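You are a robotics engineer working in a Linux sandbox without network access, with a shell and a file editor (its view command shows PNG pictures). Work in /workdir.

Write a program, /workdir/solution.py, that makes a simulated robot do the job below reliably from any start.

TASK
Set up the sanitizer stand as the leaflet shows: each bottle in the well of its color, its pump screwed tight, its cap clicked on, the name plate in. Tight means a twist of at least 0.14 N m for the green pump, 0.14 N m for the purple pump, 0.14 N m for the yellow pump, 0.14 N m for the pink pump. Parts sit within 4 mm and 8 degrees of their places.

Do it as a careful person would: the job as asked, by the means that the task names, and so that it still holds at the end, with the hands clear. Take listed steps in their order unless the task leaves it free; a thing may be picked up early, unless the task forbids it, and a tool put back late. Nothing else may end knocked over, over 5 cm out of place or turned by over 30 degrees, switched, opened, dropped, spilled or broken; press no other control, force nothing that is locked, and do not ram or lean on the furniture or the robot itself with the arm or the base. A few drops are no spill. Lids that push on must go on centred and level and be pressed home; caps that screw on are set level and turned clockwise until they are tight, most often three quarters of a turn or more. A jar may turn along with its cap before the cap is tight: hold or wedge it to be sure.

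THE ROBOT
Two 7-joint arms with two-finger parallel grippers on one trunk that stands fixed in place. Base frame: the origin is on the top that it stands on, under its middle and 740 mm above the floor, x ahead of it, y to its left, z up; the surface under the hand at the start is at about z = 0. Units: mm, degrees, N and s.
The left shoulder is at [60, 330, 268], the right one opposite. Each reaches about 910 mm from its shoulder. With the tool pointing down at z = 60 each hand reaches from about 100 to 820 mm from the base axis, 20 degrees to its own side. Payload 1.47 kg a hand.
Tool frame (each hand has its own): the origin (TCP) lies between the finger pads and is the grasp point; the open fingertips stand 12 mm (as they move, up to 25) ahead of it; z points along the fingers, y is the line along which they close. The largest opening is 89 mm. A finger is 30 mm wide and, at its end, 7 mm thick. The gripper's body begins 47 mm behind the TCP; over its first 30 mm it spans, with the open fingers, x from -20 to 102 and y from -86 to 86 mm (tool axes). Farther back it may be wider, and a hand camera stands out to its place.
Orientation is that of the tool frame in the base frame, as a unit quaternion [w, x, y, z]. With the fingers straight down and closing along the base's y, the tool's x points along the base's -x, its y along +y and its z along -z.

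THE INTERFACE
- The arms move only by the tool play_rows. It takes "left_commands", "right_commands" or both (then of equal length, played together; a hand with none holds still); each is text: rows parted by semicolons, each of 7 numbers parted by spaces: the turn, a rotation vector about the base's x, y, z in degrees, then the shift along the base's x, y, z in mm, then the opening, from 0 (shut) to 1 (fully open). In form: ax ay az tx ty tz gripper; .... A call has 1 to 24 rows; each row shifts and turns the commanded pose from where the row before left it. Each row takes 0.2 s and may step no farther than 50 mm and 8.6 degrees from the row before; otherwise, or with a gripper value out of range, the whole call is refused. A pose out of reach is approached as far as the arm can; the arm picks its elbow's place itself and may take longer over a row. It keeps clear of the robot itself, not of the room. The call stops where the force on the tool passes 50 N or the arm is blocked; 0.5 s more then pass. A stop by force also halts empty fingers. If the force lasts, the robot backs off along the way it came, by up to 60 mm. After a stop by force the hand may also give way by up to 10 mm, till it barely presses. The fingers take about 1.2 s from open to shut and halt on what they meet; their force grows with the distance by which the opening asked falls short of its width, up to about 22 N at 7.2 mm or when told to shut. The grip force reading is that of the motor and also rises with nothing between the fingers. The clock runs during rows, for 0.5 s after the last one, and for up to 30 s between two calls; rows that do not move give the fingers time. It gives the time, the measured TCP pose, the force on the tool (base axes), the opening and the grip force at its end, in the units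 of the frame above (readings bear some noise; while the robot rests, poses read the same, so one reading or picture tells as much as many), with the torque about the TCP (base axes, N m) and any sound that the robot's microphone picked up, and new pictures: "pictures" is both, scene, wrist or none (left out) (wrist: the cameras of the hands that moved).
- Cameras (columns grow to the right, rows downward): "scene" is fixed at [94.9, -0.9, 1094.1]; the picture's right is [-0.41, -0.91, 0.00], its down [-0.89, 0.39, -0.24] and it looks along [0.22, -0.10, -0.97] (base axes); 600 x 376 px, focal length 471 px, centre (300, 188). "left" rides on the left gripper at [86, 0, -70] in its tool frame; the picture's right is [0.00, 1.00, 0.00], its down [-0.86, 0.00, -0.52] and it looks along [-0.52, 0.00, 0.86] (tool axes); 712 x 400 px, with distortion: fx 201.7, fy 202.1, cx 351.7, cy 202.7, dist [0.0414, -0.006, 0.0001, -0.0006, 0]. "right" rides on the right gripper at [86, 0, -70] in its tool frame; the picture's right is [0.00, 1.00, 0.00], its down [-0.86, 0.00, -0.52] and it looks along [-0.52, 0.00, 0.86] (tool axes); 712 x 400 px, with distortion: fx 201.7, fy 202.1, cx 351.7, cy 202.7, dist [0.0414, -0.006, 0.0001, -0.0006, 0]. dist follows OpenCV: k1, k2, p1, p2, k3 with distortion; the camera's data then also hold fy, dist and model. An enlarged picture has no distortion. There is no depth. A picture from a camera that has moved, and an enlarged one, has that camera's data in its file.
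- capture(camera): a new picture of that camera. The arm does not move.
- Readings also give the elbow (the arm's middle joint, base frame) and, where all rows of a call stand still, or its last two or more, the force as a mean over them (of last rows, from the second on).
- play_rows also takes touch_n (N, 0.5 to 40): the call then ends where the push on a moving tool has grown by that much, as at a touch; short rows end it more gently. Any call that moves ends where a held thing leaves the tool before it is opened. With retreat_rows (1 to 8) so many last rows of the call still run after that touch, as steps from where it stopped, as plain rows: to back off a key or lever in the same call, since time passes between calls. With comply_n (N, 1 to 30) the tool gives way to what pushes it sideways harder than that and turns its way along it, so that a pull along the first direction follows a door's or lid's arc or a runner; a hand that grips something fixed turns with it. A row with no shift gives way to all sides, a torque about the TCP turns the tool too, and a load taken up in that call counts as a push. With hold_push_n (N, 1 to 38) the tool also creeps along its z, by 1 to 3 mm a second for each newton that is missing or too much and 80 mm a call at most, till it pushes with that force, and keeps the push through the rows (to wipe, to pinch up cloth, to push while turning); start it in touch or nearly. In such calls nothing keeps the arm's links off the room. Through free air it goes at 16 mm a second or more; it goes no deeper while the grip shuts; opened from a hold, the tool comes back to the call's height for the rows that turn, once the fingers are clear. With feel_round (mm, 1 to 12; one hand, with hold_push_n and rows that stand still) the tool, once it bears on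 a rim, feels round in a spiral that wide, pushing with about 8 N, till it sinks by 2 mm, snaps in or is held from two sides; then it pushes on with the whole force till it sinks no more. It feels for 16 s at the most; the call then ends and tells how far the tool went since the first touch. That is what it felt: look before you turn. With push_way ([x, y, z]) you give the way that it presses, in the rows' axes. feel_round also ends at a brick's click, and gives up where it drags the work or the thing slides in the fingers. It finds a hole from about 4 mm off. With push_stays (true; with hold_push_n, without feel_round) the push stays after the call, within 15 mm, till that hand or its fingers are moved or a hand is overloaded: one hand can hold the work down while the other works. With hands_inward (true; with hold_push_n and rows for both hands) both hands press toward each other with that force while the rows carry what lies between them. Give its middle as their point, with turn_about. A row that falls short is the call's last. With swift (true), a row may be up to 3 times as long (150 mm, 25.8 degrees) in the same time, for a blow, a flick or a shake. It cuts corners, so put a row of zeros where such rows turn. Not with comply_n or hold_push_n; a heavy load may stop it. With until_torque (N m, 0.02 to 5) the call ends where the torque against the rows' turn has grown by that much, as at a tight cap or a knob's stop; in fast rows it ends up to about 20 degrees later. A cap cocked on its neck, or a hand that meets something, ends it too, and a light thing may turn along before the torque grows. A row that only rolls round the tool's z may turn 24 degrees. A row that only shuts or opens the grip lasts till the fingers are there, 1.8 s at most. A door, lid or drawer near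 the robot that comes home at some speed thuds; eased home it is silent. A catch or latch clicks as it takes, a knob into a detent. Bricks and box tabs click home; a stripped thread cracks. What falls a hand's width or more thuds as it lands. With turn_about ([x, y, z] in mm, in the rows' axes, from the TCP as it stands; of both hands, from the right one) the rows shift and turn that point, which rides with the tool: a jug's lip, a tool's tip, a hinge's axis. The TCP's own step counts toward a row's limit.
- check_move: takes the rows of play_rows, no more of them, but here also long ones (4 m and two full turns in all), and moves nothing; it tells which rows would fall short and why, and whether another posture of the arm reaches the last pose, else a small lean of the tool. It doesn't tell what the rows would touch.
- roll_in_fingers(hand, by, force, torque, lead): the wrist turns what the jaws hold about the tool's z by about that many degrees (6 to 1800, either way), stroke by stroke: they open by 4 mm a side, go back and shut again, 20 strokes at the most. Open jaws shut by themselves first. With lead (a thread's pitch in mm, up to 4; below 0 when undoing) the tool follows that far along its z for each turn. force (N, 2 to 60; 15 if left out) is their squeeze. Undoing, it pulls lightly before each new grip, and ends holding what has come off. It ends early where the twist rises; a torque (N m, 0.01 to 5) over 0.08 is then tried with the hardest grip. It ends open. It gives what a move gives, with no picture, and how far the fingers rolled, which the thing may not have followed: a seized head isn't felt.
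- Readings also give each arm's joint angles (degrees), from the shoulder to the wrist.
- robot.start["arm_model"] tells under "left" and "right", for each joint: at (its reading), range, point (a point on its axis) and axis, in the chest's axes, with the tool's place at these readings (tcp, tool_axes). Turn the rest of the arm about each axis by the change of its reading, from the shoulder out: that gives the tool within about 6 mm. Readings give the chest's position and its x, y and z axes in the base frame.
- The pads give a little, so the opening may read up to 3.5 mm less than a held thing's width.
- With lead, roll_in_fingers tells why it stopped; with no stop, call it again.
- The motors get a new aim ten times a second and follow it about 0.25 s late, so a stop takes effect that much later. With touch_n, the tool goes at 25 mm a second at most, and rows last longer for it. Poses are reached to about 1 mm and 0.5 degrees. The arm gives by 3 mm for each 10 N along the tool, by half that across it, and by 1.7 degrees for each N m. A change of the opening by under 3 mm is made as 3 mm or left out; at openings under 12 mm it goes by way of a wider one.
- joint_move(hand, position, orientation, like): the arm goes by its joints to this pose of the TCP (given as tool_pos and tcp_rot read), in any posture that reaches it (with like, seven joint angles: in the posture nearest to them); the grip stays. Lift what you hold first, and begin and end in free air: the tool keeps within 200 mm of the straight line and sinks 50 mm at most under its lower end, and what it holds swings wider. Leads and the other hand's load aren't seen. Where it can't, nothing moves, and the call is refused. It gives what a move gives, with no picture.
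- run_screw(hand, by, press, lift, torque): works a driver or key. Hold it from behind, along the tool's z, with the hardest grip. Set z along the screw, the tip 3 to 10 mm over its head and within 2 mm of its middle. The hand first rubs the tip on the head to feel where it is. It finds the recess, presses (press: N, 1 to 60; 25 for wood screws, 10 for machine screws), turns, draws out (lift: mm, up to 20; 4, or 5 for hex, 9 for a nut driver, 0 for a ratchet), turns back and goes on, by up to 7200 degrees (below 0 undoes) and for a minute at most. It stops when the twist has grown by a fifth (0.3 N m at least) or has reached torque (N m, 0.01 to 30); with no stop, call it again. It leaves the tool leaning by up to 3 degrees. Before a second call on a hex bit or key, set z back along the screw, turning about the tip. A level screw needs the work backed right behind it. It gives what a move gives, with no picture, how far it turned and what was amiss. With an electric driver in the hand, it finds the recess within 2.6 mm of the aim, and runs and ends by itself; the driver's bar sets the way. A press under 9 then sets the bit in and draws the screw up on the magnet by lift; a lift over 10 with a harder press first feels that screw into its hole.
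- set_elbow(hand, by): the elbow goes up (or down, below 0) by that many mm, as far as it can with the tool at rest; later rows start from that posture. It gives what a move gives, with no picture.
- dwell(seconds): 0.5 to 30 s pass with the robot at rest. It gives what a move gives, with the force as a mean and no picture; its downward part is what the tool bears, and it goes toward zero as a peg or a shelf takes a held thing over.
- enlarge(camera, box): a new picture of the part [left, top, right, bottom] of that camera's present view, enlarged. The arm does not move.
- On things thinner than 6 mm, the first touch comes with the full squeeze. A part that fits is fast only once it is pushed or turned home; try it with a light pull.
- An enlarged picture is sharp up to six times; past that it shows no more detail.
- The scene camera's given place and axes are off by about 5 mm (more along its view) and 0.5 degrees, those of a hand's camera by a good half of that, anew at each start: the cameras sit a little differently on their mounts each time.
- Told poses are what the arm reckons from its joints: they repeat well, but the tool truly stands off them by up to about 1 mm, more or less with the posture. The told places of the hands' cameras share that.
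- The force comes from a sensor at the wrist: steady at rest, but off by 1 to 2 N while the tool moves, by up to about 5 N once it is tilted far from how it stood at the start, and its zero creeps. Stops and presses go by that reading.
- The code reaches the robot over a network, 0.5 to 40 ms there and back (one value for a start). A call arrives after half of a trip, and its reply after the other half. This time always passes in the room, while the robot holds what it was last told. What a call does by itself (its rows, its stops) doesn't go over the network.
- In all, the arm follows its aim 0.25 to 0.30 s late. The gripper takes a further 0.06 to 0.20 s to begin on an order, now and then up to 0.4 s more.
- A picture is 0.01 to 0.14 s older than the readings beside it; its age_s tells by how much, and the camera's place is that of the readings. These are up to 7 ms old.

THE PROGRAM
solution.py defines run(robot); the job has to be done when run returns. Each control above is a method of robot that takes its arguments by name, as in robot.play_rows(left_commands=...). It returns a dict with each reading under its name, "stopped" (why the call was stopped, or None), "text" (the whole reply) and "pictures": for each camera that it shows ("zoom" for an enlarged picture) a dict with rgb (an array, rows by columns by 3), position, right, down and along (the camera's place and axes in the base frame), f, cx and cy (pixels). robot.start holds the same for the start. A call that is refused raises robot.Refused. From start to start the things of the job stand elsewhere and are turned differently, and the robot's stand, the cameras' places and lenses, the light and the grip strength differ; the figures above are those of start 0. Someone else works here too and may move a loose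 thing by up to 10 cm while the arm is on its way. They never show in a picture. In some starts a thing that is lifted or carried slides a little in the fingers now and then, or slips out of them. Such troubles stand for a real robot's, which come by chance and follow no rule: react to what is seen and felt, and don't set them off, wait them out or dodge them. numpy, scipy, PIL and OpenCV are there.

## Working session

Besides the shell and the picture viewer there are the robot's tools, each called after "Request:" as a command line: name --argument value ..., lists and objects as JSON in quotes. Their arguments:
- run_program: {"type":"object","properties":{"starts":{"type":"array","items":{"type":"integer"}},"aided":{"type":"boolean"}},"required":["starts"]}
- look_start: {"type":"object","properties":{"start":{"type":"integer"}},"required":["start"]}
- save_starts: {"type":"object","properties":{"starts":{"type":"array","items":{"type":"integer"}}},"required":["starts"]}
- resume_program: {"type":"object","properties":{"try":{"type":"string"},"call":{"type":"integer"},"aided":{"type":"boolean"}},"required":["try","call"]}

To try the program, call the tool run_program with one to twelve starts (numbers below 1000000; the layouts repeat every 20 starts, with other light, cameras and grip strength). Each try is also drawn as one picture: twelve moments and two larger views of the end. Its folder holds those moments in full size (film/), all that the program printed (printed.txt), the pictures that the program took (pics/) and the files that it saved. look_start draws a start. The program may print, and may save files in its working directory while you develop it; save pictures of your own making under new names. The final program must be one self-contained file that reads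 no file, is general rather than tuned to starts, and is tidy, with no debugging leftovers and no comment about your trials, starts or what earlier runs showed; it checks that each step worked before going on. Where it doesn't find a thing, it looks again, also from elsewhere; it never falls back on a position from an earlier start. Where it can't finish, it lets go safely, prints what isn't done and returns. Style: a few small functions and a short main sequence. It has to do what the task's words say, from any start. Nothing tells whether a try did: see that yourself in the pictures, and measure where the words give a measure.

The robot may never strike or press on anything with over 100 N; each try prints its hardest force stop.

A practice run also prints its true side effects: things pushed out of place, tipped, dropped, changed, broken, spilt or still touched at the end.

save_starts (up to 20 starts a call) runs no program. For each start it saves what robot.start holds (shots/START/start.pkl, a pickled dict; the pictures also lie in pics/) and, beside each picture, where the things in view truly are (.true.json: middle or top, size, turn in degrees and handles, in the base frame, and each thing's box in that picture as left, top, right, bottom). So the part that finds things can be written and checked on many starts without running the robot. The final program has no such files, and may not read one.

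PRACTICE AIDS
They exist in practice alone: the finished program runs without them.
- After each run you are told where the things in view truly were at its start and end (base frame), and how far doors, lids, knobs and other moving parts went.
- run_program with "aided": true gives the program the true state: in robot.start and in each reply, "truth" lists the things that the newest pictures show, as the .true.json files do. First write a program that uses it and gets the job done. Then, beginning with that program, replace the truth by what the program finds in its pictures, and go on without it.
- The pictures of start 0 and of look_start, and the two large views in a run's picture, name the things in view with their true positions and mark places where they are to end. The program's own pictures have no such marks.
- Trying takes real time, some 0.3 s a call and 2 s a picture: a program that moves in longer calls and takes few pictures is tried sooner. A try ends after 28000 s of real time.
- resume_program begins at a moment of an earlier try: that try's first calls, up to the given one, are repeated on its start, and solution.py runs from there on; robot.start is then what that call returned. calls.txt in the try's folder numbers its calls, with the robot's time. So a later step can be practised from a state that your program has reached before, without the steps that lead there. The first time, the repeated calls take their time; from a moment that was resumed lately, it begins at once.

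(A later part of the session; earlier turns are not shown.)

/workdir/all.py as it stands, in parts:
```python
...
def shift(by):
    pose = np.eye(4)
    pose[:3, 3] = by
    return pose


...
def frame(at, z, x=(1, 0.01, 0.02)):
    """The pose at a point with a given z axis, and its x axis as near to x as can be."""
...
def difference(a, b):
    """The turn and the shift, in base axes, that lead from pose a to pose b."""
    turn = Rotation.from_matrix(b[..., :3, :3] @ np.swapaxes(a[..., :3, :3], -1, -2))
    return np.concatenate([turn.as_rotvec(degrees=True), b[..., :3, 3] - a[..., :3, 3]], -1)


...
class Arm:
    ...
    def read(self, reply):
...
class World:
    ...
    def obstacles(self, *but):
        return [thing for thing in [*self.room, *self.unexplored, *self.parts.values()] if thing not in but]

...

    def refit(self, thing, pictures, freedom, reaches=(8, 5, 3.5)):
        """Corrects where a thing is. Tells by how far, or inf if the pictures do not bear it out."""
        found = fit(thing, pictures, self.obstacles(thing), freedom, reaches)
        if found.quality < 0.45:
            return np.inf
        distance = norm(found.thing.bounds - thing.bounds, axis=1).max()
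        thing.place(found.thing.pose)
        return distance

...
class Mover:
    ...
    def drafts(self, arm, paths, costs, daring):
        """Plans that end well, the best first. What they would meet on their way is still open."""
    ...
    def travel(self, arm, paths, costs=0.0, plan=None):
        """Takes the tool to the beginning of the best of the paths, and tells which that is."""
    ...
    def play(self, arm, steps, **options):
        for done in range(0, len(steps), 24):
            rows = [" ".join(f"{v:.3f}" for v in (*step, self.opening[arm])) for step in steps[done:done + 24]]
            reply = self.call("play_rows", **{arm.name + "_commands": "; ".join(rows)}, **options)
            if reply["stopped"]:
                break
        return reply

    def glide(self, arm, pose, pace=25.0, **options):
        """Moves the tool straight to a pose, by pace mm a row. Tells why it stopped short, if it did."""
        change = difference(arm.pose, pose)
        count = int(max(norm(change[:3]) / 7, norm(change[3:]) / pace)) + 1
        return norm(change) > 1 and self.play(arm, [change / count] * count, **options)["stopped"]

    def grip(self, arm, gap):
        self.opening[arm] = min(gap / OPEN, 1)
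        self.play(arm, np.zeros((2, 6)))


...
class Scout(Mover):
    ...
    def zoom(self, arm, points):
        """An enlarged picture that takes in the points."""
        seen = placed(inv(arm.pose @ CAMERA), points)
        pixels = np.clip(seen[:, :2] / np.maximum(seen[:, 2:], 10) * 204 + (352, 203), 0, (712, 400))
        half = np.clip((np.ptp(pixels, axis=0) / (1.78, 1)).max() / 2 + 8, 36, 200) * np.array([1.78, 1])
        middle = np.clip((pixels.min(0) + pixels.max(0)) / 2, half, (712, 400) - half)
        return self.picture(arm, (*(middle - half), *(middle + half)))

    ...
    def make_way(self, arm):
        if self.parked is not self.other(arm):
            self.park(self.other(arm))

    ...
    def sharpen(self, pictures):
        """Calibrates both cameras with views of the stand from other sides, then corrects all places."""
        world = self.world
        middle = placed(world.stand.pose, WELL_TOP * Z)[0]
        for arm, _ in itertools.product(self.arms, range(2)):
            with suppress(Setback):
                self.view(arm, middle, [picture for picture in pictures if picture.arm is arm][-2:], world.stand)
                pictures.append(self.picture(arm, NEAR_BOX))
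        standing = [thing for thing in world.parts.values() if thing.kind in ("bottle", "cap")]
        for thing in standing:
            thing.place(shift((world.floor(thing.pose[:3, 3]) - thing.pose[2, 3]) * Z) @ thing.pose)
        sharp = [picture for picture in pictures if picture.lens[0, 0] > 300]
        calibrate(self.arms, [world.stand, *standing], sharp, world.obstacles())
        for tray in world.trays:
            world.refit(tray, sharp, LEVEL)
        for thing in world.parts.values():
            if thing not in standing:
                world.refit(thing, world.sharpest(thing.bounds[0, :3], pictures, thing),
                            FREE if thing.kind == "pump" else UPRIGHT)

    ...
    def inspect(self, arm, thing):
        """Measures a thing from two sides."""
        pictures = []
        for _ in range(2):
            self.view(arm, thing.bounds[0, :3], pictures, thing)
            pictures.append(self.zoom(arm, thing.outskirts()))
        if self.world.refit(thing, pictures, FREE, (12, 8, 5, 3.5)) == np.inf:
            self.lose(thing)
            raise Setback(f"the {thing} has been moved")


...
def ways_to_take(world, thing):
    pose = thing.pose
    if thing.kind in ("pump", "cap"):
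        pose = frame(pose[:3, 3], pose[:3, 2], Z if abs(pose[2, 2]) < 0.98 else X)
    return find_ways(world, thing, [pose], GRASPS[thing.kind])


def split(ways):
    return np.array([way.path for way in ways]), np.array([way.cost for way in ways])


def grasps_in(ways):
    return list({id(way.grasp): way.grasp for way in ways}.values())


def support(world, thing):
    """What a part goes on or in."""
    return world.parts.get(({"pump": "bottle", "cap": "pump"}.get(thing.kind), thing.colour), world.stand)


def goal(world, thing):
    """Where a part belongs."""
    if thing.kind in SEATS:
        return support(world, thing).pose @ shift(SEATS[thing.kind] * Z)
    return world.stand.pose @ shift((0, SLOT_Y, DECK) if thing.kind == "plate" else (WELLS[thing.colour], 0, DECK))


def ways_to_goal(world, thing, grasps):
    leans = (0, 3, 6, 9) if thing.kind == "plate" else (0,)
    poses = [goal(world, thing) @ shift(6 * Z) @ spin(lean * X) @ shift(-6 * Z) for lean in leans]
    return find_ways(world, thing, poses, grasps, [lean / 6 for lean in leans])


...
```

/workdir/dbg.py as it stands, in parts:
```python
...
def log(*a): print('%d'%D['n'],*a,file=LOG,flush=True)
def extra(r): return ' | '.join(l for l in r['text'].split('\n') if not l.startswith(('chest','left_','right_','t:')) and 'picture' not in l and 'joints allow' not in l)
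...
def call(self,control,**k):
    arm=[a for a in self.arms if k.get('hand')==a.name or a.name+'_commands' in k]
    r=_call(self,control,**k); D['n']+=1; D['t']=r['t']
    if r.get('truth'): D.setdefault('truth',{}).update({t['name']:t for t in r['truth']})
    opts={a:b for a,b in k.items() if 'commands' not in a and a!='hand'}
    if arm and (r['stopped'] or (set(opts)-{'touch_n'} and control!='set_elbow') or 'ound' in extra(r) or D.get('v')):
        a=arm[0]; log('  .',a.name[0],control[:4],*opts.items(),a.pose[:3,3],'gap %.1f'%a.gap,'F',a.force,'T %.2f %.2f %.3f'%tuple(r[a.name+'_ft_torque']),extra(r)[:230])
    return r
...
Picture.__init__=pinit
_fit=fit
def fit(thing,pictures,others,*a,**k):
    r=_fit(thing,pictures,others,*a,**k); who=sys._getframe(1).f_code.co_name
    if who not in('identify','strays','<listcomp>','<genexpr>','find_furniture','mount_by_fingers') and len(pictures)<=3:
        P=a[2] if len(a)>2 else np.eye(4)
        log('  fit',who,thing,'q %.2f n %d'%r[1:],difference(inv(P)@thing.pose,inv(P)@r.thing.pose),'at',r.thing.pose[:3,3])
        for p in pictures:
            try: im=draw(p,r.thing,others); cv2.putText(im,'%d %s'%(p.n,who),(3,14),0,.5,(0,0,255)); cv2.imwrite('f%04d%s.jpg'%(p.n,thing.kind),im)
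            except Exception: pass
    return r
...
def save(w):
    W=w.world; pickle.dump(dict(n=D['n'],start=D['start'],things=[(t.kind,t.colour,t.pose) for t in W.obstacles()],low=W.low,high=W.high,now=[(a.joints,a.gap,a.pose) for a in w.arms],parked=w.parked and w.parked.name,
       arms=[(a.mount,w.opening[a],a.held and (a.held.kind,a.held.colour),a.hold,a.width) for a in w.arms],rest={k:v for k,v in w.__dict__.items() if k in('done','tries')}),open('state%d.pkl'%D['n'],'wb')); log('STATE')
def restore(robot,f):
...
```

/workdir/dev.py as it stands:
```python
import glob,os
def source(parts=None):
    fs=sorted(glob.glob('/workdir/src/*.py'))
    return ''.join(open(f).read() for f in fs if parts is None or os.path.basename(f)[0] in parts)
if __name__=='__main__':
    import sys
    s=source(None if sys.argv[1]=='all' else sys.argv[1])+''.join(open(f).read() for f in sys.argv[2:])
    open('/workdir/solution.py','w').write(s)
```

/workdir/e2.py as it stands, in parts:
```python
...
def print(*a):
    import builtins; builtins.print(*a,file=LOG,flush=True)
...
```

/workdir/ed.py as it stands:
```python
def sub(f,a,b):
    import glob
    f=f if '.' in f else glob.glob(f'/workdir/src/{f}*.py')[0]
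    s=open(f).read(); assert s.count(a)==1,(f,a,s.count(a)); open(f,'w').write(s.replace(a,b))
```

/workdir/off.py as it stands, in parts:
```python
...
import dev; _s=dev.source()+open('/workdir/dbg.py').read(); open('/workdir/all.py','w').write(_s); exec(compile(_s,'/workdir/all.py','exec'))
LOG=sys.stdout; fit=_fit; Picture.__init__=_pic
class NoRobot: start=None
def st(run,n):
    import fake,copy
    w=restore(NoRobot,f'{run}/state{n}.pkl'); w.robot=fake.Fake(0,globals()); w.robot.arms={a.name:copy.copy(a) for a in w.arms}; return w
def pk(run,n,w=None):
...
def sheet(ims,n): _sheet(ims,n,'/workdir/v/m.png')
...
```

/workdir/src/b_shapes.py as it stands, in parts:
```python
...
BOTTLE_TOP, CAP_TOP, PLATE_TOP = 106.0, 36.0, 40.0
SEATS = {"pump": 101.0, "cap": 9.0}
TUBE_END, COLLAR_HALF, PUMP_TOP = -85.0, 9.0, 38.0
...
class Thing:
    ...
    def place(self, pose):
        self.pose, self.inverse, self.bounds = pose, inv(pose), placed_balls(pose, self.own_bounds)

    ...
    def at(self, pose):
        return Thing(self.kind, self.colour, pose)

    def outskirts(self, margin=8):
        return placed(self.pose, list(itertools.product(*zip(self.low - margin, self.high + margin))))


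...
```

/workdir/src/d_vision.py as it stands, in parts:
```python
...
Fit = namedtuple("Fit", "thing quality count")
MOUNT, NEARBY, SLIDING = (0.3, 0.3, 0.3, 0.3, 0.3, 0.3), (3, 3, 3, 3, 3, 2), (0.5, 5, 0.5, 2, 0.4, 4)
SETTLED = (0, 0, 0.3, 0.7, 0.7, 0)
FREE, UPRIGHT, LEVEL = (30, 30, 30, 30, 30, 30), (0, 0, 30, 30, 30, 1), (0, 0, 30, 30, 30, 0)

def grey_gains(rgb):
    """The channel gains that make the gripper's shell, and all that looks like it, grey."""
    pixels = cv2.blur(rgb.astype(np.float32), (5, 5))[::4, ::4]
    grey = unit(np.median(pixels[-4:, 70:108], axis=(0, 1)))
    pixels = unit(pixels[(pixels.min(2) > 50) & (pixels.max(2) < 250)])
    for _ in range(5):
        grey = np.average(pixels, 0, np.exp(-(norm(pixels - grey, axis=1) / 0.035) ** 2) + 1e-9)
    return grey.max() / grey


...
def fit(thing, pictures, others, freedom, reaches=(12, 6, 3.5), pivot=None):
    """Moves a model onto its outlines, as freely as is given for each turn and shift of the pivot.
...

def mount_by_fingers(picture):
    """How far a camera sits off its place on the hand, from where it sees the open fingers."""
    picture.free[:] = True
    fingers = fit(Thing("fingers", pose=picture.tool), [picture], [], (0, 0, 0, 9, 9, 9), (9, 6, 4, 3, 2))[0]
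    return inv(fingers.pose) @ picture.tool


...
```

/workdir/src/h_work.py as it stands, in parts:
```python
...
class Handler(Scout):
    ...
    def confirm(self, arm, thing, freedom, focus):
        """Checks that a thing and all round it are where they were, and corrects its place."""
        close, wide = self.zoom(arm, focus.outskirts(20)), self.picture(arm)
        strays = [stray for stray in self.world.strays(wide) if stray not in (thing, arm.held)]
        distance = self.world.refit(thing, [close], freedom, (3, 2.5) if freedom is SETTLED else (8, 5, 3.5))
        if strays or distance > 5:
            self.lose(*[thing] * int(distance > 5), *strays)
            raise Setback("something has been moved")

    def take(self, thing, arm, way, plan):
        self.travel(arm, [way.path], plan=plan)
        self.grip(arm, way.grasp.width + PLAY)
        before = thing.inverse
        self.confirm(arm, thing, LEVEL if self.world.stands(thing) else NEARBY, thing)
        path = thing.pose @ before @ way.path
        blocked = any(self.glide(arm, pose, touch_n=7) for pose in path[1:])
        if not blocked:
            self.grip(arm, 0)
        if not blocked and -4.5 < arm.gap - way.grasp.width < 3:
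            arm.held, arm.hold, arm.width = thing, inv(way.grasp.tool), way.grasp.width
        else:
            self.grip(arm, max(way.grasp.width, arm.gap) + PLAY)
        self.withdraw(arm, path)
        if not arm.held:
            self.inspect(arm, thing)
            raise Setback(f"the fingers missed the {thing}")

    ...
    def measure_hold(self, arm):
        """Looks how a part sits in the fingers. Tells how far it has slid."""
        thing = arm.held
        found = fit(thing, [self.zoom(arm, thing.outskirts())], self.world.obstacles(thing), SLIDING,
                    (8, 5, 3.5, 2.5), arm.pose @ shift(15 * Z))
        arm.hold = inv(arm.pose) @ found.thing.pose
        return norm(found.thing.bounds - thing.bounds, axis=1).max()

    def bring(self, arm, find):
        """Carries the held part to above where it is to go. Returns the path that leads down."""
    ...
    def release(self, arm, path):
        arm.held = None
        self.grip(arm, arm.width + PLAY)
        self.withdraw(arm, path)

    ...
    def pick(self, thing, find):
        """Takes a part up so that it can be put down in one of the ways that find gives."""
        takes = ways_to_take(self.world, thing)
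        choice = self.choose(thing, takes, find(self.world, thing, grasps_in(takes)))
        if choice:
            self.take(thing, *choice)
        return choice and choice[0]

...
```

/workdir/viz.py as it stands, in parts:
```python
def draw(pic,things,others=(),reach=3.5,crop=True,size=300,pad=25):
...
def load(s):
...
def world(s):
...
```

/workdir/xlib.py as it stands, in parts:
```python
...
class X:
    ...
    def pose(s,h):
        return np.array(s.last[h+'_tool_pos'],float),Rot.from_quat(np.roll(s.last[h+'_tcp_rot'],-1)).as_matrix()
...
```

```bash
cd /workdir && W=400 ./L | sed "s/('hold_push_n', 4) ('until_torque', 0.2)//" | cut -c1-230
```

```text
203   fit refit green pump q 0.81 n 48 [-0.   0.1  0.   0.3 -0.5  0. ] at [352.3 -98.4 125.1]
205 STATE
206   . l play [352.3 -98.5 144. ] gap 31.6 F [0.4 0.8 0.2] T -0.11 0.11 0.010 
207   . l play  [352.5 -98.5 143.7] gap 31.6 F [-0.4  2.1  4.5] T 0.13 0.17 0.040 
208   . l play  [352.7 -98.2 143.2] gap 31.6 F [0.  1.2 4.3] T -0.02 0.14 0.040 
209   . l play  [352.6 -97.8 142.9] gap 31.6 F [0.2 1.7 4.7] T 0.12 0.12 0.030 
210   . l play  [352.6 -98.  142.5] gap 31.6 F [0.1 1.4 3.6] T -0.01 0.11 0.030 
211   . l play  [352.6 -98.4 142.3] gap 31.6 F [0.1 1.2 2.2] T -0.03 0.10 0.030 
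212   . l play  [352.3 -98.4 142.1] gap 31.6 F [0.2 1.5 2.9] T -0.02 0.13 0.020 
216   . l play  [352.2 -98.6 140.6] gap 31.6 F [-0.4  2.9  5.6] T 0.05 0.26 0.040 
217   . l play  [352.1 -98.4 140.1] gap 31.6 F [0.1 2.4 3.6] T -0.01 0.18 0.040 
218   . l play  [352.4 -98.2 139.8] gap 31.6 F [-0.2  2.2  3.7] T 0.02 0.16 0.040 
219   . l play  [352.3 -98.4 139.6] gap 31.6 F [-0.1  3.1  3.8] T 0.05 0.16 0.030 
220   . l play  [352.4 -98.8 139.4] gap 31.6 F [-0.4  2.2  4.1] T -0.03 0.25 0.040 
221   . l play  [352.5 -98.8 139.1] gap 31.6 F [-0.9  1.6  2. ] T -0.06 0.22 0.040 
225   . l play  [352.1 -98.3 137.8] gap 31.6 F [-1.2  2.2  3.9] T 0.07 0.22 0.040 
226   . l play  [352.2 -97.8 137.6] gap 31.6 F [-0.6  2.4  4.1] T 0.15 0.23 0.040 
227   . l play  [352.5 -98.4 137.4] gap 31.6 F [-0.9  3.9  5.3] T 0.13 0.21 0.050 
228   . l play  [353.1 -98.  136.9] gap 31.6 F [0.4 2.  3.2] T 0.02 0.06 0.040 
229   . l play  [352.9 -98.7 136.8] gap 31.6 F [0.2 2.8 3.7] T -0.09 0.11 0.040 
230   . l play  [353.  -98.3 136.5] gap 31.6 F [-0.1  1.3  3.4] T -0.13 0.10 0.040 
234   . l play [352.2 -97.5 134.1] gap 31.6 F [ 0.1  1.5 -0.3] T -0.10 0.13 0.030 
235   . l play [352.2 -98.2 134.1] gap 31.6 F [0.2 2.4 0.8] T -0.01 0.13 0.040 
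236   . l play [352.2 -98.1 134.1] gap 31.6 F [0.2 2.7 0.3] T -0.01 0.14 0.040 
237   . l play [352.1 -97.9 134. ] gap 31.6 F [ 0.6  1.2 -0.3] T -0.12 0.10 0.040 
238   . l play [352.3 -97.8 133.9] gap 31.6 F [0.2 2.3 0.1] T 0.02 0.14 0.040 
239   . l play [352.3 -97.8 133.9] gap 42.0 F [ 0.6  0.8 -0.4] T -0.11 0.10 0.010 
240   . l play [352.7 -98.5 144.6] gap 42.0 F [ 0.8  0.9 -0.4] T -0.13 0.12 0.000 
241   . l play [351.8 -98.5 163.7] gap 42.0 F [ 0.8  0.7 -0.5] T -0.11 0.11 0.010 
242   . l play [352.8 -98.3 268.8] gap 42.0 F [ 0.8  1.2 -0.1] T -0.17 0.13 0.010 
242 STATE
```

```bash
cd /workdir && cat > x1.py <<'E'
def run(robot):
    w=restore(robot,"017_start9/state205.pkl"); W=w.world; a=w.arms[0]; t=W.parts['pump','green']; D['v']=1; p0=a.pose; j=a.joints
    r=w.call('roll_in_fingers',hand='left',by=1500,lead=3.2,torque=.18); log(extra(r),r['t']-robot.start['t'],a.joints-j)
    w.grip(a,0)
    for i in range(30):
        r=w.play(a,[[0,0,-1.5,0,0,0]]*2)
        if abs(r['left_ft_torque'][2])>.9: break
    w.grip(a,42)
E
python3 dev.py all dbg.py x1.py
```

```text
(no output)
```

Request:
resume_program --try "017_start9" --call 205

```text
start 9: the program ran to its end; ended at 443 s after 33 calls; force stops 0; side effects: none; picture: runs/018_start9/film.png
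truly, at the start (base frame, mm): sanitizer stand middle [332.0, -192.0, 21.0], turned -96.0 degrees; aloe bottle middle [155.0, -96.0, 53.0], turned 95.0 degrees; lavender bottle middle [294.0, 87.0, 57.0], turned 99.0 degrees; lemon bottle middle [454.0, 104.0, 57.0], turned -115.0 degrees; rose bottle middle [447.0, -209.0, 53.0], turned 86.0 degrees; name plate middle [253.0, 100.0, 26.0], turned -90.0 degrees; green pump middle [343.0, -715.0, 16.0], turned -106.0 degrees; green dust cap middle [142.0, -406.0, 18.0], turned 39.0 degrees; purple pump middle [185.0, -615.0, 18.0], turned 62.0 degrees; purple dust cap middle [449.0, -494.0, 22.0], turned 59.0 degrees; yellow pump middle [356.0, -454.0, 18.0], turned -66.0 degrees; yellow dust cap middle [226.0, -345.0, 18.0], turned 159.0 degrees; pink pump middle [491.0, -585.0, 18.0], turned -114.0 degrees; pink dust cap middle [232.0, -131.0, 18.0], turned 173.0 degrees; parts tray middle [363.0, 100.0, 8.0], turned -90.0 degrees; sanitizer leaflet middle [633.0, -205.0, 133.0], turned -90.0 degrees
truly, at the end (base frame, mm): sanitizer stand middle [332.0, -192.0, 21.0], turned -96.0 degrees; aloe bottle middle [354.0, -98.0, 69.0], turned -99.0 degrees; lavender bottle middle [347.0, -162.0, 69.0], turned 174.0 degrees; lemon bottle middle [340.0, -225.0, 69.0], turned 174.0 degrees; rose bottle middle [333.0, -288.0, 69.0], turned 84.0 degrees; name plate middle [253.0, 100.0, 26.0], turned -90.0 degrees; green pump middle [354.0, -98.0, 94.0], turned -108.0 degrees; green dust cap middle [142.0, -406.0, 18.0], turned 39.0 degrees; purple pump middle [185.0, -615.0, 18.0], turned 62.0 degrees; purple dust cap middle [449.0, -494.0, 22.0], turned 59.0 degrees; yellow pump middle [356.0, -454.0, 18.0],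 turned -66.0 degrees; yellow dust cap middle [226.0, -345.0, 18.0], turned 159.0 degrees; pink pump middle [491.0, -585.0, 18.0], turned -114.0 degrees; pink dust cap middle [232.0, -131.0, 18.0], turned 173.0 degrees; parts tray middle [363.0, 100.0, 8.0], turned -90.0 degrees; sanitizer leaflet middle [633.0, -205.0, 133.0], turned -90.0 degrees
```

```bash
cd /workdir && W=700 ./L | sed -n 2,3p;  W=400 ./L | tail -n +4 | sed 's/.* T [^ ]* [^ ]* //' | tr '\n' ' '
```

```text
206 fingers rolled: 1063.0 | strokes: 8 | stopped: the twist at the wrist rose to the torque asked for 75.89999999999998 [  15.3   -5.3  -17.8    1.3    9.5   -3.4 -133.2]
207   . l play [351.9 -96.9 135.5] gap 32.0 F [ 0.9  0.8 -0.3] T -0.12 0.14 0.010 
0.010  0.250  0.320  0.290  0.250  0.190  0.390  0.580  0.660  0.480  0.460  0.420  0.360  0.300  0.270  0.330  0.330  0.280  0.350  0.440  0.480  0.460  0.550  0.450  0.400  0.360  0.310  0.240  0.190  0.310  0.000  
```

```bash
cd /workdir && cat > x1.py <<'E'
def run(robot):
    w=restore(robot,"017_start9/state205.pkl"); D['n']=238; W=w.world; a=w.arms[0]; t=W.parts['pump','green']; t.place(frame([353,-98,117.5],Z))
    w.glide(a,shift(100*Z)@a.pose)
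    t=W.parts['cap','green']; a=w.pick(t,ways_to_goal); log('gap',a.gap)
    path, before = w.bring(a, ways_to_goal), goal(W,t)
    w.confirm(a, support(W,t), SETTLED, t.at(before)); path = goal(W,t) @ inv(before) @ path; save(w)
    w.glide(a,path[0]); w.glide(a,shift(10*Z)@path[3],touch_n=5)
    for i in range(24):
        r=w.play(a,[[0,0,0,0,0,-1]]); log('z %.1f'%(t.pose[2,3]-117.5),a.force,a.gap,extra(r))
        if a.force[2]>28: break
    for i in range(8):
        r=w.play(a,[[0,0,0,0,0,1.5]]); log('z %.1f'%(t.pose[2,3]-117.5),a.force,a.gap,extra(r))
        if a.force[2]<-2: break
    w.release(a,path); w.inspect(a,t); save(w)
E
python3 dev.py all dbg.py x1.py
```

```text
(no output)
```

Request:
resume_program --try "018_start9" --call 238

```text
start 9: the program crashed; ended at 463 s after 4 calls; force stops 0; side effects: none; picture: runs/019_start9/film.png
truly, at the start (base frame, mm): sanitizer stand middle [332.0, -192.0, 21.0], turned -96.0 degrees; aloe bottle middle [155.0, -96.0, 53.0], turned 95.0 degrees; lavender bottle middle [294.0, 87.0, 57.0], turned 99.0 degrees; lemon bottle middle [454.0, 104.0, 57.0], turned -115.0 degrees; rose bottle middle [447.0, -209.0, 53.0], turned 86.0 degrees; name plate middle [253.0, 100.0, 26.0], turned -90.0 degrees; green pump middle [343.0, -715.0, 16.0], turned -106.0 degrees; green dust cap middle [142.0, -406.0, 18.0], turned 39.0 degrees; purple pump middle [185.0, -615.0, 18.0], turned 62.0 degrees; purple dust cap middle [449.0, -494.0, 22.0], turned 59.0 degrees; yellow pump middle [356.0, -454.0, 18.0], turned -66.0 degrees; yellow dust cap middle [226.0, -345.0, 18.0], turned 159.0 degrees; pink pump middle [491.0, -585.0, 18.0], turned -114.0 degrees; pink dust cap middle [232.0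, -131.0, 18.0], turned 173.0 degrees; parts tray middle [363.0, 100.0, 8.0], turned -90.0 degrees; sanitizer leaflet middle [633.0, -205.0, 133.0], turned -90.0 degrees
truly, at the end (base frame, mm): sanitizer stand middle [332.0, -192.0, 21.0], turned -96.0 degrees; aloe bottle middle [354.0, -98.0, 69.0], turned -99.0 degrees; lavender bottle middle [347.0, -162.0, 69.0], turned 174.0 degrees; lemon bottle middle [340.0, -225.0, 69.0], turned 174.0 degrees; rose bottle middle [333.0, -288.0, 69.0], turned 84.0 degrees; name plate middle [253.0, 100.0, 26.0], turned -90.0 degrees; green pump middle [354.0, -98.0, 94.0], turned -108.0 degrees; green dust cap middle [142.0, -406.0, 18.0], turned 39.0 degrees; purple pump middle [185.0, -615.0, 18.0], turned 62.0 degrees; purple dust cap middle [449.0, -494.0, 22.0], turned 59.0 degrees; yellow pump middle [356.0, -454.0, 18.0], turned -66.0 degrees; yellow dust cap middle [226.0, -345.0, 18.0], turned 159.0 degrees; pink pump middle [491.0, -585.0, 18.0], turned -114.0 degrees; pink dust cap middle [232.0, -131.0, 18.0], turned 173.0 degrees; parts tray middle [346.0, -530.0, 44.0], turned -91.0 degrees
Traceback (most recent call last):
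  File "solution.py", line 1375, in run
    t=W.parts['cap','green']; a=w.pick(t,ways_to_goal); log('gap',a.gap)
                                                                  ^^^^^
AttributeError: 'NoneType' object has no attribute 'gap'
```

```bash
cd /workdir && ./L; ./F 019
```

```text
239 choose green cap [92s sim 444]
239 park left [92s sim 444]
241 park right [99s sim 455]Traceback (most recent call last):
  File "/workdir/./F", line 5, in <module>
    ims=[cv2.imread(f) for f in fs if not ns or int(f.split('/')[-1][1:5]) in ns]; n=min(5,len(ims)); ims+=[ims[0]*0]*(-len(ims)%n)
                                                                                                            ~~~^^^
IndexError: list index out of range
```

```bash
cd /workdir && cat > /tmp/t18.py <<'E'
exec(open('/workdir/off.py').read())
w=st('017_start9',242); W=w.world; t=W.parts['cap','green']
A=ways_to_take(W,t); B=ways_to_goal(W,t,grasps_in(A))
def g(x): return int(round(np.degrees(np.arctan2(x.grasp.tool[0,2],-x.grasp.tool[2,2]))))
print(len(A),sorted({g(x) for x in A}),len(B),sorted({g(x) for x in B}),sorted({g(x) for x in B[:150]}))
for a in w.arms[::-1]:
 w.make_way(a)
 for L in (B,A):
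  o={}; t0=time.time()
  for d in(0,.5,1):
    for p in w.drafts(a,*split(L),d): o[g(L[p.choice])]=min(o.get(g(L[p.choice]),99),round(float(p.cost),1))
  print(a.name,sorted(o.items()),time.time()-t0)
E
python3 /tmp/t18.py | sed 's/np.float64//g'
```

```text
361 [-45, -30, -15, 0, 15, 30, 45, 60] 384 [-45, -30, -15, 0, 15, 30, 45, 60] [-45, -30, -15, 0, 15, 30, 45]
242 park left [1s sim 0]
right [(-45, 5.0), (-30, 4.3), (-15, 3.9), (0, 3.7), (15, 4.1), (30, 4.9), (45, 5.5), (60, 6.1)] 2.1823108196258545
right [(-45, 7.6), (-30, 12.0)] 1.2165000438690186
244 park right [4s sim 6]
left [(-45, 5.1), (-30, 4.7), (-15, 4.7), (15, 4.9), (30, 5.2), (45, 5.7), (60, 6.3)] 1.251845359802246
left [] 0.9971377849578857
```

```bash
cd /workdir && python3 - <<'E'
from ed import sub
sub('h','puts[:150]','puts[:500]')
sub('h','ways[:200]','ways[:500]')
E
python3 dev.py all dbg.py x1.py
```

```text
(no output)
```

Request:
resume_program --try "018_start9" --call 238

```text
start 9: the program crashed; ended at 599 s after 68 calls; force stops 0; side effects: sp cap0 is still touched; picture: runs/020_start9/film.png
truly, at the start (base frame, mm): sanitizer stand middle [332.0, -192.0, 21.0], turned -96.0 degrees; aloe bottle middle [155.0, -96.0, 53.0], turned 95.0 degrees; lavender bottle middle [294.0, 87.0, 57.0], turned 99.0 degrees; lemon bottle middle [454.0, 104.0, 57.0], turned -115.0 degrees; rose bottle middle [447.0, -209.0, 53.0], turned 86.0 degrees; name plate middle [253.0, 100.0, 26.0], turned -90.0 degrees; green pump middle [343.0, -715.0, 16.0], turned -106.0 degrees; green dust cap middle [142.0, -406.0, 18.0], turned 39.0 degrees; purple pump middle [185.0, -615.0, 18.0], turned 62.0 degrees; purple dust cap middle [449.0, -494.0, 22.0], turned 59.0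 degrees; yellow pump middle [356.0, -454.0, 18.0], turned -66.0 degrees; yellow dust cap middle [226.0, -345.0, 18.0], turned 159.0 degrees; pink pump middle [491.0, -585.0, 18.0], turned -114.0 degrees; pink dust cap middle [232.0, -131.0, 18.0], turned 173.0 degrees; parts tray middle [363.0, 100.0, 8.0], turned -90.0 degrees; sanitizer leaflet middle [633.0, -205.0, 133.0], turned -90.0 degrees
truly, at the end (base frame, mm): sanitizer stand middle [332.0, -192.0, 21.0], turned -96.0 degrees; aloe bottle middle [354.0, -98.0, 69.0], turned -99.0 degrees; lavender bottle middle [347.0, -162.0, 69.0], turned 174.0 degrees; lemon bottle middle [340.0, -225.0, 69.0], turned 174.0 degrees; rose bottle middle [333.0, -288.0, 69.0], turned 84.0 degrees; name plate middle [253.0, 100.0, 26.0], turned -90.0 degrees; green pump middle [354.0, -98.0, 94.0], turned -108.0 degrees; green dust cap middle [216.0, -612.0, 343.0], turned -52.0 degrees; purple pump middle [185.0, -615.0, 18.0], turned 62.0 degrees; purple dust cap middle [449.0, -494.0, 22.0], turned 59.0 degrees; yellow pump middle [356.0, -454.0, 18.0], turned -66.0 degrees; yellow dust cap middle [226.0, -345.0, 18.0], turned 159.0 degrees; pink pump middle [491.0, -585.0, 18.0], turned -114.0 degrees; pink dust cap middle [232.0, -131.0, 18.0], turned 173.0 degrees; parts tray middle [363.0, 100.0, 8.0], turned -90.0 degrees; sanitizer leaflet middle [633.0, -205.0, 133.0], turned -90.0 degrees
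Traceback (most recent call last):
  File "solution.py", line 1377, in run
    w.confirm(a, support(W,t), SETTLED, t.at(before)); path = goal(W,t) @ inv(before) @ path; save(w)
    ~~~~~~~~~^^^^^^^^^^^^^^^^^^^^^^^^^^^^^^^^^^^^^^^^
  File "solution.py", line 1218, in confirm
    raise Setback("something has been moved")
<run_path>.Setback: something has been moved
```

```bash
cd /workdir && ./L; ./F 020
```

```text
239 choose green cap [2s sim 444]
239 park left [2s sim 444]
241 take green cap right cost 9.7 tilt 45 slant 45 [ 149.8 -415.1  110.6] [ 149.8 -415.1   40.6] [12s sim 455]
248   fit refit green cap q 0.89 n 28 [0.  0.  3.4 1.  1.  0. ] at [ 141.9 -405.1    0. ]
253 gap 30.4
253 bring right [28s sim 480]
257   fit measure_hold green cap q 0.79 n 18 [ 0.   0.8 -0.   0.4 -0.  -1.4] at [353.2 -99.2 198.1]
259   fit refit green pump q 0.41 n 52 [-0.  0.  0.  0.  0.  0.] at [353.  -98.  117.5]
259 lose green pump [43s sim 491]
270 park right [68s sim 513]
276 park left [84s sim 530]
291 park right [119s sim 562]
```

View /workdir/v/m.png

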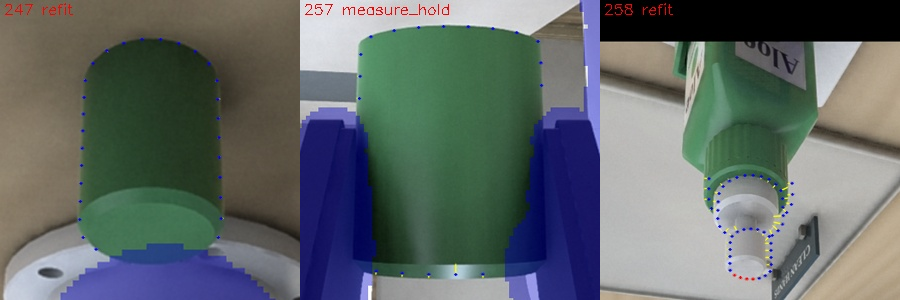

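```bash
cd /workdir && python3 - <<'E'
from ed import sub
sub('g','''    return world.parts.get(({"pump": "bottle", "cap": "pump"}.get(thing.kind), thing.colour), world.stand)''','''    return world.parts["bottle", thing.colour] if thing.kind in SEATS else world.stand''')
sub('b','"pump": 101.0, "cap": 9.0','"pump": 101.0, "cap": 110.0')
sub('x1.py','''w.inspect(a,t); save(w)''','''w.inspect(a,t); save(w)
    P=W.stand.pose@frame([-100,-70,32],-Z,X); w.travel(a,[[shift(200*Z)@W.stand.pose@frame([-100,-70,32],[0,.6,-1],s*X)] for s in(1,-1)]); w.grip(a,0); w.glide(a,shift(-205*Z)@a.pose,touch_n=4); D['v']=1
    w.glide(a,shift(W.stand.pose[:3,1]*20)@a.pose,2,touch_n=25)''')
sub('x1.py','[-100,-70,32],[0,.6,-1]','[-100,-90,32],[0,.6,-1]')
E
python3 dev.py all dbg.py x1.py
```

```text
(no output)
```

Request:
resume_program --try "018_start9" --call 238

```text
start 9: the program crashed; ended at 467 s after 4 calls; force stops 0; side effects: none; picture: runs/021_start9/film.png
truly, at the start (base frame, mm): sanitizer stand middle [332.0, -192.0, 21.0], turned -96.0 degrees; aloe bottle middle [155.0, -96.0, 53.0], turned 95.0 degrees; lavender bottle middle [294.0, 87.0, 57.0], turned 99.0 degrees; lemon bottle middle [454.0, 104.0, 57.0], turned -115.0 degrees; rose bottle middle [447.0, -209.0, 53.0], turned 86.0 degrees; name plate middle [253.0, 100.0, 26.0], turned -90.0 degrees; green pump middle [343.0, -715.0, 16.0], turned -106.0 degrees; green dust cap middle [142.0, -406.0, 18.0], turned 39.0 degrees; purple pump middle [185.0, -615.0, 18.0], turned 62.0 degrees; purple dust cap middle [449.0, -494.0, 22.0], turned 59.0 degrees; yellow pump middle [356.0, -454.0, 18.0], turned -66.0 degrees; yellow dust cap middle [226.0, -345.0, 18.0], turned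 159.0 degrees; pink pump middle [491.0, -585.0, 18.0], turned -114.0 degrees; pink dust cap middle [232.0, -131.0, 18.0], turned 173.0 degrees; parts tray middle [363.0, 100.0, 8.0], turned -90.0 degrees; sanitizer leaflet middle [633.0, -205.0, 133.0], turned -90.0 degrees
truly, at the end (base frame, mm): sanitizer stand middle [332.0, -192.0, 21.0], turned -96.0 degrees; aloe bottle middle [354.0, -98.0, 69.0], turned -99.0 degrees; lavender bottle middle [347.0, -162.0, 69.0], turned 174.0 degrees; lemon bottle middle [340.0, -225.0, 69.0], turned 174.0 degrees; rose bottle middle [333.0, -288.0, 69.0], turned 84.0 degrees; name plate middle [253.0, 100.0, 26.0], turned -90.0 degrees; green pump middle [354.0, -98.0, 94.0], turned -108.0 degrees; green dust cap middle [142.0, -406.0, 18.0], turned 39.0 degrees; purple pump middle [185.0, -615.0, 18.0], turned 62.0 degrees; purple dust cap middle [449.0, -494.0, 22.0], turned 59.0 degrees; yellow pump middle [356.0, -454.0, 18.0], turned -66.0 degrees; yellow dust cap middle [226.0, -345.0, 18.0], turned 159.0 degrees; pink pump middle [491.0, -585.0, 18.0], turned -114.0 degrees; pink dust cap middle [232.0, -131.0, 18.0], turned 173.0 degrees; parts tray middle [346.0, -530.0, 44.0], turned -91.0 degrees
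Traceback (most recent call last):
  File "solution.py", line 1375, in run
    t=W.parts['cap','green']; a=w.pick(t,ways_to_goal); log('gap',a.gap)
                                                                  ^^^^^
AttributeError: 'NoneType' object has no attribute 'gap'
```

```bash
cd /workdir && ./L; ./F 021
```

```text
239 choose green cap [2s sim 444]
239 park left [2s sim 444]
241 park right [13s sim 455]Traceback (most recent call last):
  File "/workdir/./F", line 5, in <module>
    ims=[cv2.imread(f) for f in fs if not ns or int(f.split('/')[-1][1:5]) in ns]; n=min(5,len(ims)); ims+=[ims[0]*0]*(-len(ims)%n)
                                                                                                            ~~~^^^
IndexError: list index out of range
```

```bash
cd /workdir && python3 - <<'E'
s=open('x1.py').read()
a=s.index('    w.glide(a,shift(100'); b=s.index('    w.confirm(')
s=s[:a]+'''    D['n']=259; w.parked=a; a=w.arms[1]; t=W.parts['cap','green']; t.place([p for k,c,p in pickle.load(open('/workdir/runs/020_start9/p258.pkl','rb'))[3] if (k,c)==('cap','green')][0])
    a.held,a.hold,a.width=t,inv(a.pose)@t.pose,31; w.opening[a]=0; before=goal(W,t); path=np.array([shift(before[:3,3]-t.pose[:3,3]+h*Z)@a.pose for h in(70,20,20,0)])
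'''+s[b:]
open('x1.py','w').write(s)
E
python3 dev.py all dbg.py x1.py
```

```text
(no output)
```

Request:
resume_program --try "020_start9" --call 259

```text
start 9: the program crashed; ended at 530 s after 18 calls; force stops 0; side effects: sp cap0 is still touched; picture: runs/022_start9/film.png
truly, at the start (base frame, mm): sanitizer stand middle [332.0, -192.0, 21.0], turned -96.0 degrees; aloe bottle middle [155.0, -96.0, 53.0], turned 95.0 degrees; lavender bottle middle [294.0, 87.0, 57.0], turned 99.0 degrees; lemon bottle middle [454.0, 104.0, 57.0], turned -115.0 degrees; rose bottle middle [447.0, -209.0, 53.0], turned 86.0 degrees; name plate middle [253.0, 100.0, 26.0], turned -90.0 degrees; green pump middle [343.0, -715.0, 16.0], turned -106.0 degrees; green dust cap middle [142.0, -406.0, 18.0], turned 39.0 degrees; purple pump middle [185.0, -615.0, 18.0], turned 62.0 degrees; purple dust cap middle [449.0, -494.0, 22.0], turned 59.0 degrees; yellow pump middle [356.0, -454.0, 18.0], turned -66.0 degrees; yellow dust cap middle [226.0, -345.0, 18.0], turned 159.0 degrees; pink pump middle [491.0, -585.0, 18.0], turned -114.0 degrees; pink dust cap middle [232.0, -131.0, 18.0], turned 173.0 degrees; parts tray middle [363.0, 100.0, 8.0], turned -90.0 degrees; sanitizer leaflet middle [633.0, -205.0, 133.0], turned -90.0 degrees
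truly, at the end (base frame, mm): sanitizer stand middle [332.0, -192.0, 21.0], turned -96.0 degrees; aloe bottle middle [354.0, -98.0, 69.0], turned -99.0 degrees; lavender bottle middle [347.0, -162.0, 69.0], turned 174.0 degrees; lemon bottle middle [340.0, -225.0, 69.0], turned 174.0 degrees; rose bottle middle [333.0, -288.0, 69.0], turned 84.0 degrees; name plate middle [253.0, 100.0, 26.0], turned -90.0 degrees; green pump middle [354.0, -98.0, 94.0], turned -108.0 degrees; green dust cap middle [305.0, -528.0, 343.0], turned 173.0 degrees; purple pump middle [185.0, -615.0, 18.0], turned 62.0 degrees; purple dust cap middle [449.0, -494.0, 22.0], turned 59.0 degrees; yellow pump middle [356.0, -454.0, 18.0], turned -66.0 degrees; yellow dust cap middle [226.0, -345.0, 18.0], turned 159.0 degrees; pink pump middle [491.0, -585.0, 18.0], turned -114.0 degrees; pink dust cap middle [232.0, -131.0, 18.0], turned 173.0 degrees; parts tray middle [363.0, 100.0, 8.0], turned -90.0 degrees; parts tray middle [346.0, -530.0, 44.0], turned -91.0 degrees
Traceback (most recent call last):
  File "solution.py", line 1376, in run
    w.confirm(a, support(W,t), SETTLED, t.at(before)); path = goal(W,t) @ inv(before) @ path; save(w)
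    ~~~~~~~~~^^^^^^^^^^^^^^^^^^^^^^^^^^^^^^^^^^^^^^^^
  File "solution.py", line 1218, in confirm
    raise Setback("something has been moved")
<run_path>.Setback: something has been moved
```

```bash
cd /workdir && ./L; ./F 022
```

```text
261   fit refit green bottle q 0.31 n 50 [-0.  0.  0. -0.  0.  0.] at [352.2 -97.3  16. ]
261 lose green bottle [34s sim 0]
272 park right [64s sim 513]
```

```bash
cd /workdir && cat > /tmp/t18.py <<'E'
exec(open('/workdir/off.py').read())
w=st('017_start9',242); np.set_printoptions(precision=2); ims=[]
for run,n in(('022_start9',260),('016_start9',184)):
  p=pk(run,n,w); t=p.by['bottle','green']; o=[x for x in p.things if x is not t]
  for fr,re in((SETTLED,(3,2.5)),((0,0,2,1.5,1.5,0),(4,3,3)),(LEVEL,(8,5,3.5))):
    r=fit(t,[p],o,fr,re); print(r[1:],difference(t.pose,r.thing.pose)); ims.append(draw(p,r.thing,o,size=450,pad=5))
sheet(ims[:3],3)
E
python3 /tmp/t18.py | sed 's/np.float64//g'
```

```text
((0.3106207251948507), 50) [-0.    0.    0.   -0.01  0.01  0.  ]
((0.44610661992870215), 49) [-0.    0.    0.21  1.06  0.27 -0.  ]
((0.7951256419238665), 49) [-0.   -0.   -4.25  3.06 -0.34  0.  ]
((0.6920963036200968), 39) [-0.   -0.    0.   -0.03  0.14 -0.  ]
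((0.865119680945194), 39) [-0.   -0.    0.06 -0.23  1.01 -0.  ]
((0.902535191629733), 39) [ 0.    0.    1.35 -0.41  1.35 -0.  ]
```

View /workdir/v/m.png

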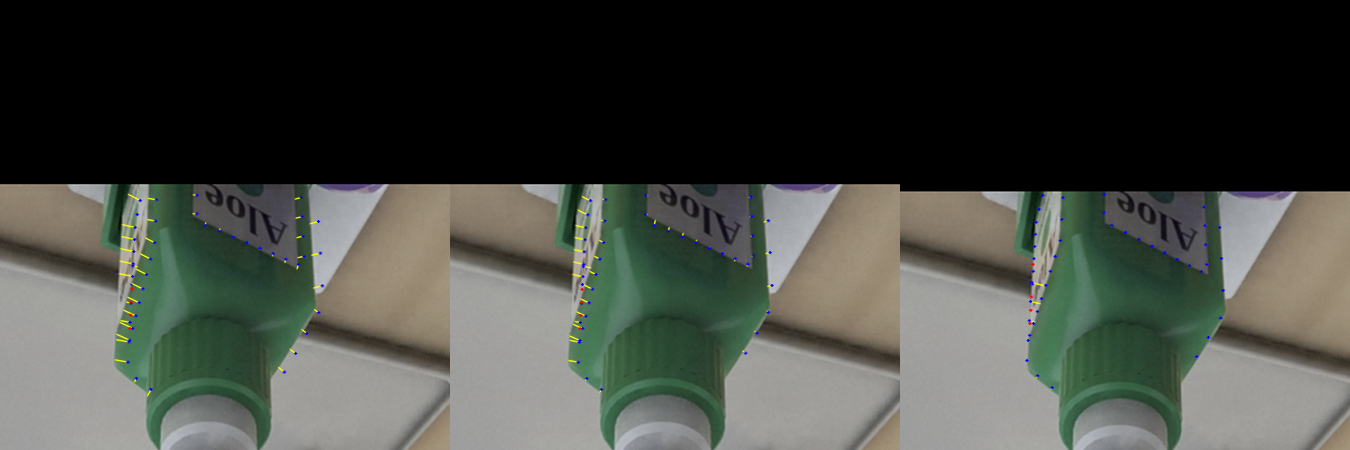

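```bash
cd /workdir && python3 - <<'E'
from ed import sub
sub('d_v','''def mount_by_fingers(''','''def track(thing, pictures, others, freedom, pivot=None):
    """Fits a thing near its last place, unless one farther off explains the pictures clearly better."""
    near = fit(thing, pictures, others, freedom, (4, 3.5), pivot)
    far = fit(thing, pictures, others, 6 * np.array(freedom), (12, 8, 5, 3.5), pivot)
    return far if far.quality > near.quality + 0.08 else near


def mount_by_fingers(''')
s=open('src/d_vision.py').read()
a=s.index('MOUNT, NEARBY'); b=s.index('\n\n\ndef grey_gains')
s=s[:a]+'''# How far a thing may be expected to have turned about, and shifted along, each axis.
FREE, UPRIGHT, LEVEL = (30, 30, 30, 30, 30, 30), (0, 0, 30, 30, 30, 1), (0, 0, 30, 30, 30, 0)
NEARBY, STANDING, SLIDING = (4, 4, 4, 3, 3, 3), (0, 0, 3, 2.5, 2.5, 0), (0.3, 4, 0.3, 2, 0.3, 3)
MOUNT = (0.3, 0.3, 0.3, 0.3, 0.3, 0.3)'''+s[b:]
open('src/d_vision.py','w').write(s)
sub('d_w','freedom, reaches=(8, 5, 3.5)):','freedom):')
sub('d_w','found = fit(thing, pictures, self.obstacles(thing), freedom, reaches)','found = track(thing, pictures, self.obstacles(thing), freedom)')
sub('f','FREE, (12, 8, 5, 3.5))','NEARBY)')
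sub('f','world.refit(tray, sharp, LEVEL)','world.refit(tray, sharp, STANDING)')
sub('h',', freedom, (3, 2.5) if freedom is SETTLED else (8, 5, 3.5))',', freedom)')
sub('h','LEVEL if','STANDING if')
sub('h','SETTLED','STANDING')
sub('h','''fit(thing, [self.zoom(arm, thing.outskirts())], self.world.obstacles(thing), SLIDING,
                    (8, 5, 3.5, 2.5), arm.pose @ shift(15 * Z))''','''track(thing, [self.zoom(arm, thing.outskirts())], self.world.obstacles(thing), SLIDING,
                      arm.pose @ shift(15 * Z))''')
sub('x1.py','SETTLED','STANDING')
sub('dbg.py','_fit=fit\ndef fit(','_fit=track\ndef track(')
sub('dbg.py','P=a[2] if len(a)>2','P=a[1] if len(a)>1')
sub('off.py','fit=_fit','track=_fit')
E
cat > /tmp/t18.py <<'E'
exec(open('/workdir/off.py').read())
np.set_printoptions(precision=2)
for run,n,c in(('015_start9',130,'pink'),('015_start9',104,'yellow'),('014_start9',57,'green'),('014_start9',80,'purple')):
    p=pk(run,n+1); t=p.by['stand',None]; r=track(t,[p],[x for x in p.things if x is not t],STANDING); print(r[1:],r.thing.pose[:2,3])
E
python3 /tmp/t18.py | sed 's/np.float64//g'; python3 dev.py all dbg.py x1.py
```

```text
((0.7642697945131117), 93) [ 343.36 -193.36]
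((0.8151599304787815), 101) [ 342.56 -192.46]
((0.9331432350534805), 66) [ 343.68 -192.39]
((0.8301819399366038), 141) [ 342.22 -193.08]
```

Request:
resume_program --try "020_start9" --call 259

```text
start 9: the program ran to its end; ended at 554 s after 48 calls; force stops 0; side effects: sp stand is still touched; picture: runs/023_start9/film.png
truly, at the start (base frame, mm): sanitizer stand middle [332.0, -192.0, 21.0], turned -96.0 degrees; aloe bottle middle [155.0, -96.0, 53.0], turned 95.0 degrees; lavender bottle middle [294.0, 87.0, 57.0], turned 99.0 degrees; lemon bottle middle [454.0, 104.0, 57.0], turned -115.0 degrees; rose bottle middle [447.0, -209.0, 53.0], turned 86.0 degrees; name plate middle [253.0, 100.0, 26.0], turned -90.0 degrees; green pump middle [343.0, -715.0, 16.0], turned -106.0 degrees; green dust cap middle [142.0, -406.0, 18.0], turned 39.0 degrees; purple pump middle [185.0, -615.0, 18.0], turned 62.0 degrees; purple dust cap middle [449.0, -494.0, 22.0], turned 59.0 degrees; yellow pump middle [356.0, -454.0, 18.0], turned -66.0 degrees; yellow dust cap middle [226.0, -345.0, 18.0], turned 159.0 degrees; pink pump middle [491.0, -585.0, 18.0], turned -114.0 degrees; pink dust cap middle [232.0, -131.0, 18.0], turned 173.0 degrees; parts tray middle [363.0, 100.0, 8.0], turned -90.0 degrees; sanitizer leaflet middle [633.0, -205.0, 133.0], turned -90.0 degrees
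truly, at the end (base frame, mm): sanitizer stand middle [335.0, -192.0, 21.0], turned -98.0 degrees; aloe bottle middle [359.0, -99.0, 69.0], turned -97.0 degrees; lavender bottle middle [351.0, -163.0, 69.0], turned 173.0 degrees; lemon bottle middle [342.0, -226.0, 69.0], turned 173.0 degrees; rose bottle middle [333.0, -288.0, 69.0], turned 82.0 degrees; name plate middle [253.0, 100.0, 26.0], turned -90.0 degrees; green pump middle [359.0, -99.0, 94.0], turned -106.0 degrees; green dust cap middle [359.0, -99.0, 145.0], turned -1.0 degrees; purple pump middle [185.0, -615.0, 18.0], turned 62.0 degrees; purple dust cap middle [449.0, -494.0, 22.0], turned 59.0 degrees; yellow pump middle [356.0, -454.0, 18.0], turned -66.0 degrees; pink pump middle [491.0, -585.0, 18.0], turned -114.0 degrees; pink dust cap middle [232.0, -131.0, 18.0], turned 173.0 degrees; parts tray middle [363.0, 100.0, 8.0], turned -90.0 degrees; sanitizer leaflet middle [633.0, -205.0, 133.0], turned -90.0 degrees; parts tray middle [346.0, -530.0, 44.0], turned -91.0 degrees
```

```bash
cd /workdir && ./L; ./F 023
```

```text
261   fit refit green bottle q 0.80 n 49 [-0.  -0.  -4.3  3.1 -0.3  0. ] at [355.3 -97.6  16. ]
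261 STATE
264 z 17.7 [-0.4 -1.  -0.2] 30.4 
265 z 16.5 [-0.4 -1.1  0. ] 30.4 
266 z 15.5 [-0.5 -1.1 -0.2] 30.4 
267 z 14.0 [-0.6 -1.1 -0.2] 30.4 
268 z 13.3 [-0.3 -1.1 -0.2] 30.4 
269 z 12.3 [-0.5 -1.  -0.2] 30.4 
270 z 12.3 [-0.4 -1.1 -0.3] 30.4 
271 z 11.1 [-0.6 -0.9 -0.3] 30.4 
272 z 10.6 [-0.9 -1.   3. ] 30.4 
273 z 10.6 [-1.3 -1.1  5.2] 30.4 
274 z 10.5 [-1.7 -1.2  7.9] 30.4 
275 z 10.5 [-1.3 -1.1  7.5] 30.4 
276 z 10.3 [-1.6 -1.   9.5] 30.4 
277 z 9.5 [-3.4 -2.  12.8] 30.4 heard: snap
278 z 9.5 [-3.3 -1.9 12.5] 30.4 
279 z 9.4 [-3.5 -1.8 15.4] 30.4 
280 z 9.4 [-4.2 -2.7 18.3] 30.4 
281 z 8.9 [-4.7 -2.3 20.6] 30.4 
282 z 9.0 [-5.  -2.4 23.2] 30.4 
283 z 8.9 [-5.  -1.6 25.2] 30.4 
284 z 9.0 [-4.9 -2.1 27. ] 30.4 
285 z 7.2 [-4.2 -2.1 25.2] 30.4 
286 z 7.1 [-5.  -1.7 27.2] 30.4 
287 z 7.1 [-4.8 -2.  29.5] 30.4 
288 z 7.1 [-4.2 -1.9 27. ] 30.4 
289 z 7.2 [-3.8 -0.9 22. ] 30.4 
290 z 7.2 [-3.2 -1.5 19.8] 30.4 
291 z 7.2 [-2.  -0.5 14.5] 30.4 
292 z 7.3 [-1.2 -0.1 12. ] 30.4 
293 z 7.4 [-0.4  0.4  9.4] 30.4 
294 z 7.4 [ 0.2 -0.1  4.2] 30.4 
295 z 7.5 [ 0.2 -0.3  2.7] 30.4 
295 release right [33s sim 519]
298 inspect right green cap [35s sim 523]
303   fit refit green cap q 0.80 n 24 [ 0.4 -0.3  0.2 -0.4 -1.   0.9] at [355.8 -99.1 125.9]
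303 STATE
307   . r play ('touch_n', 25) [281.4 -86.3  27.3] gap 0.0 F [-3.7  0.1  1. ] T 0.01 0.10 -0.080 
```

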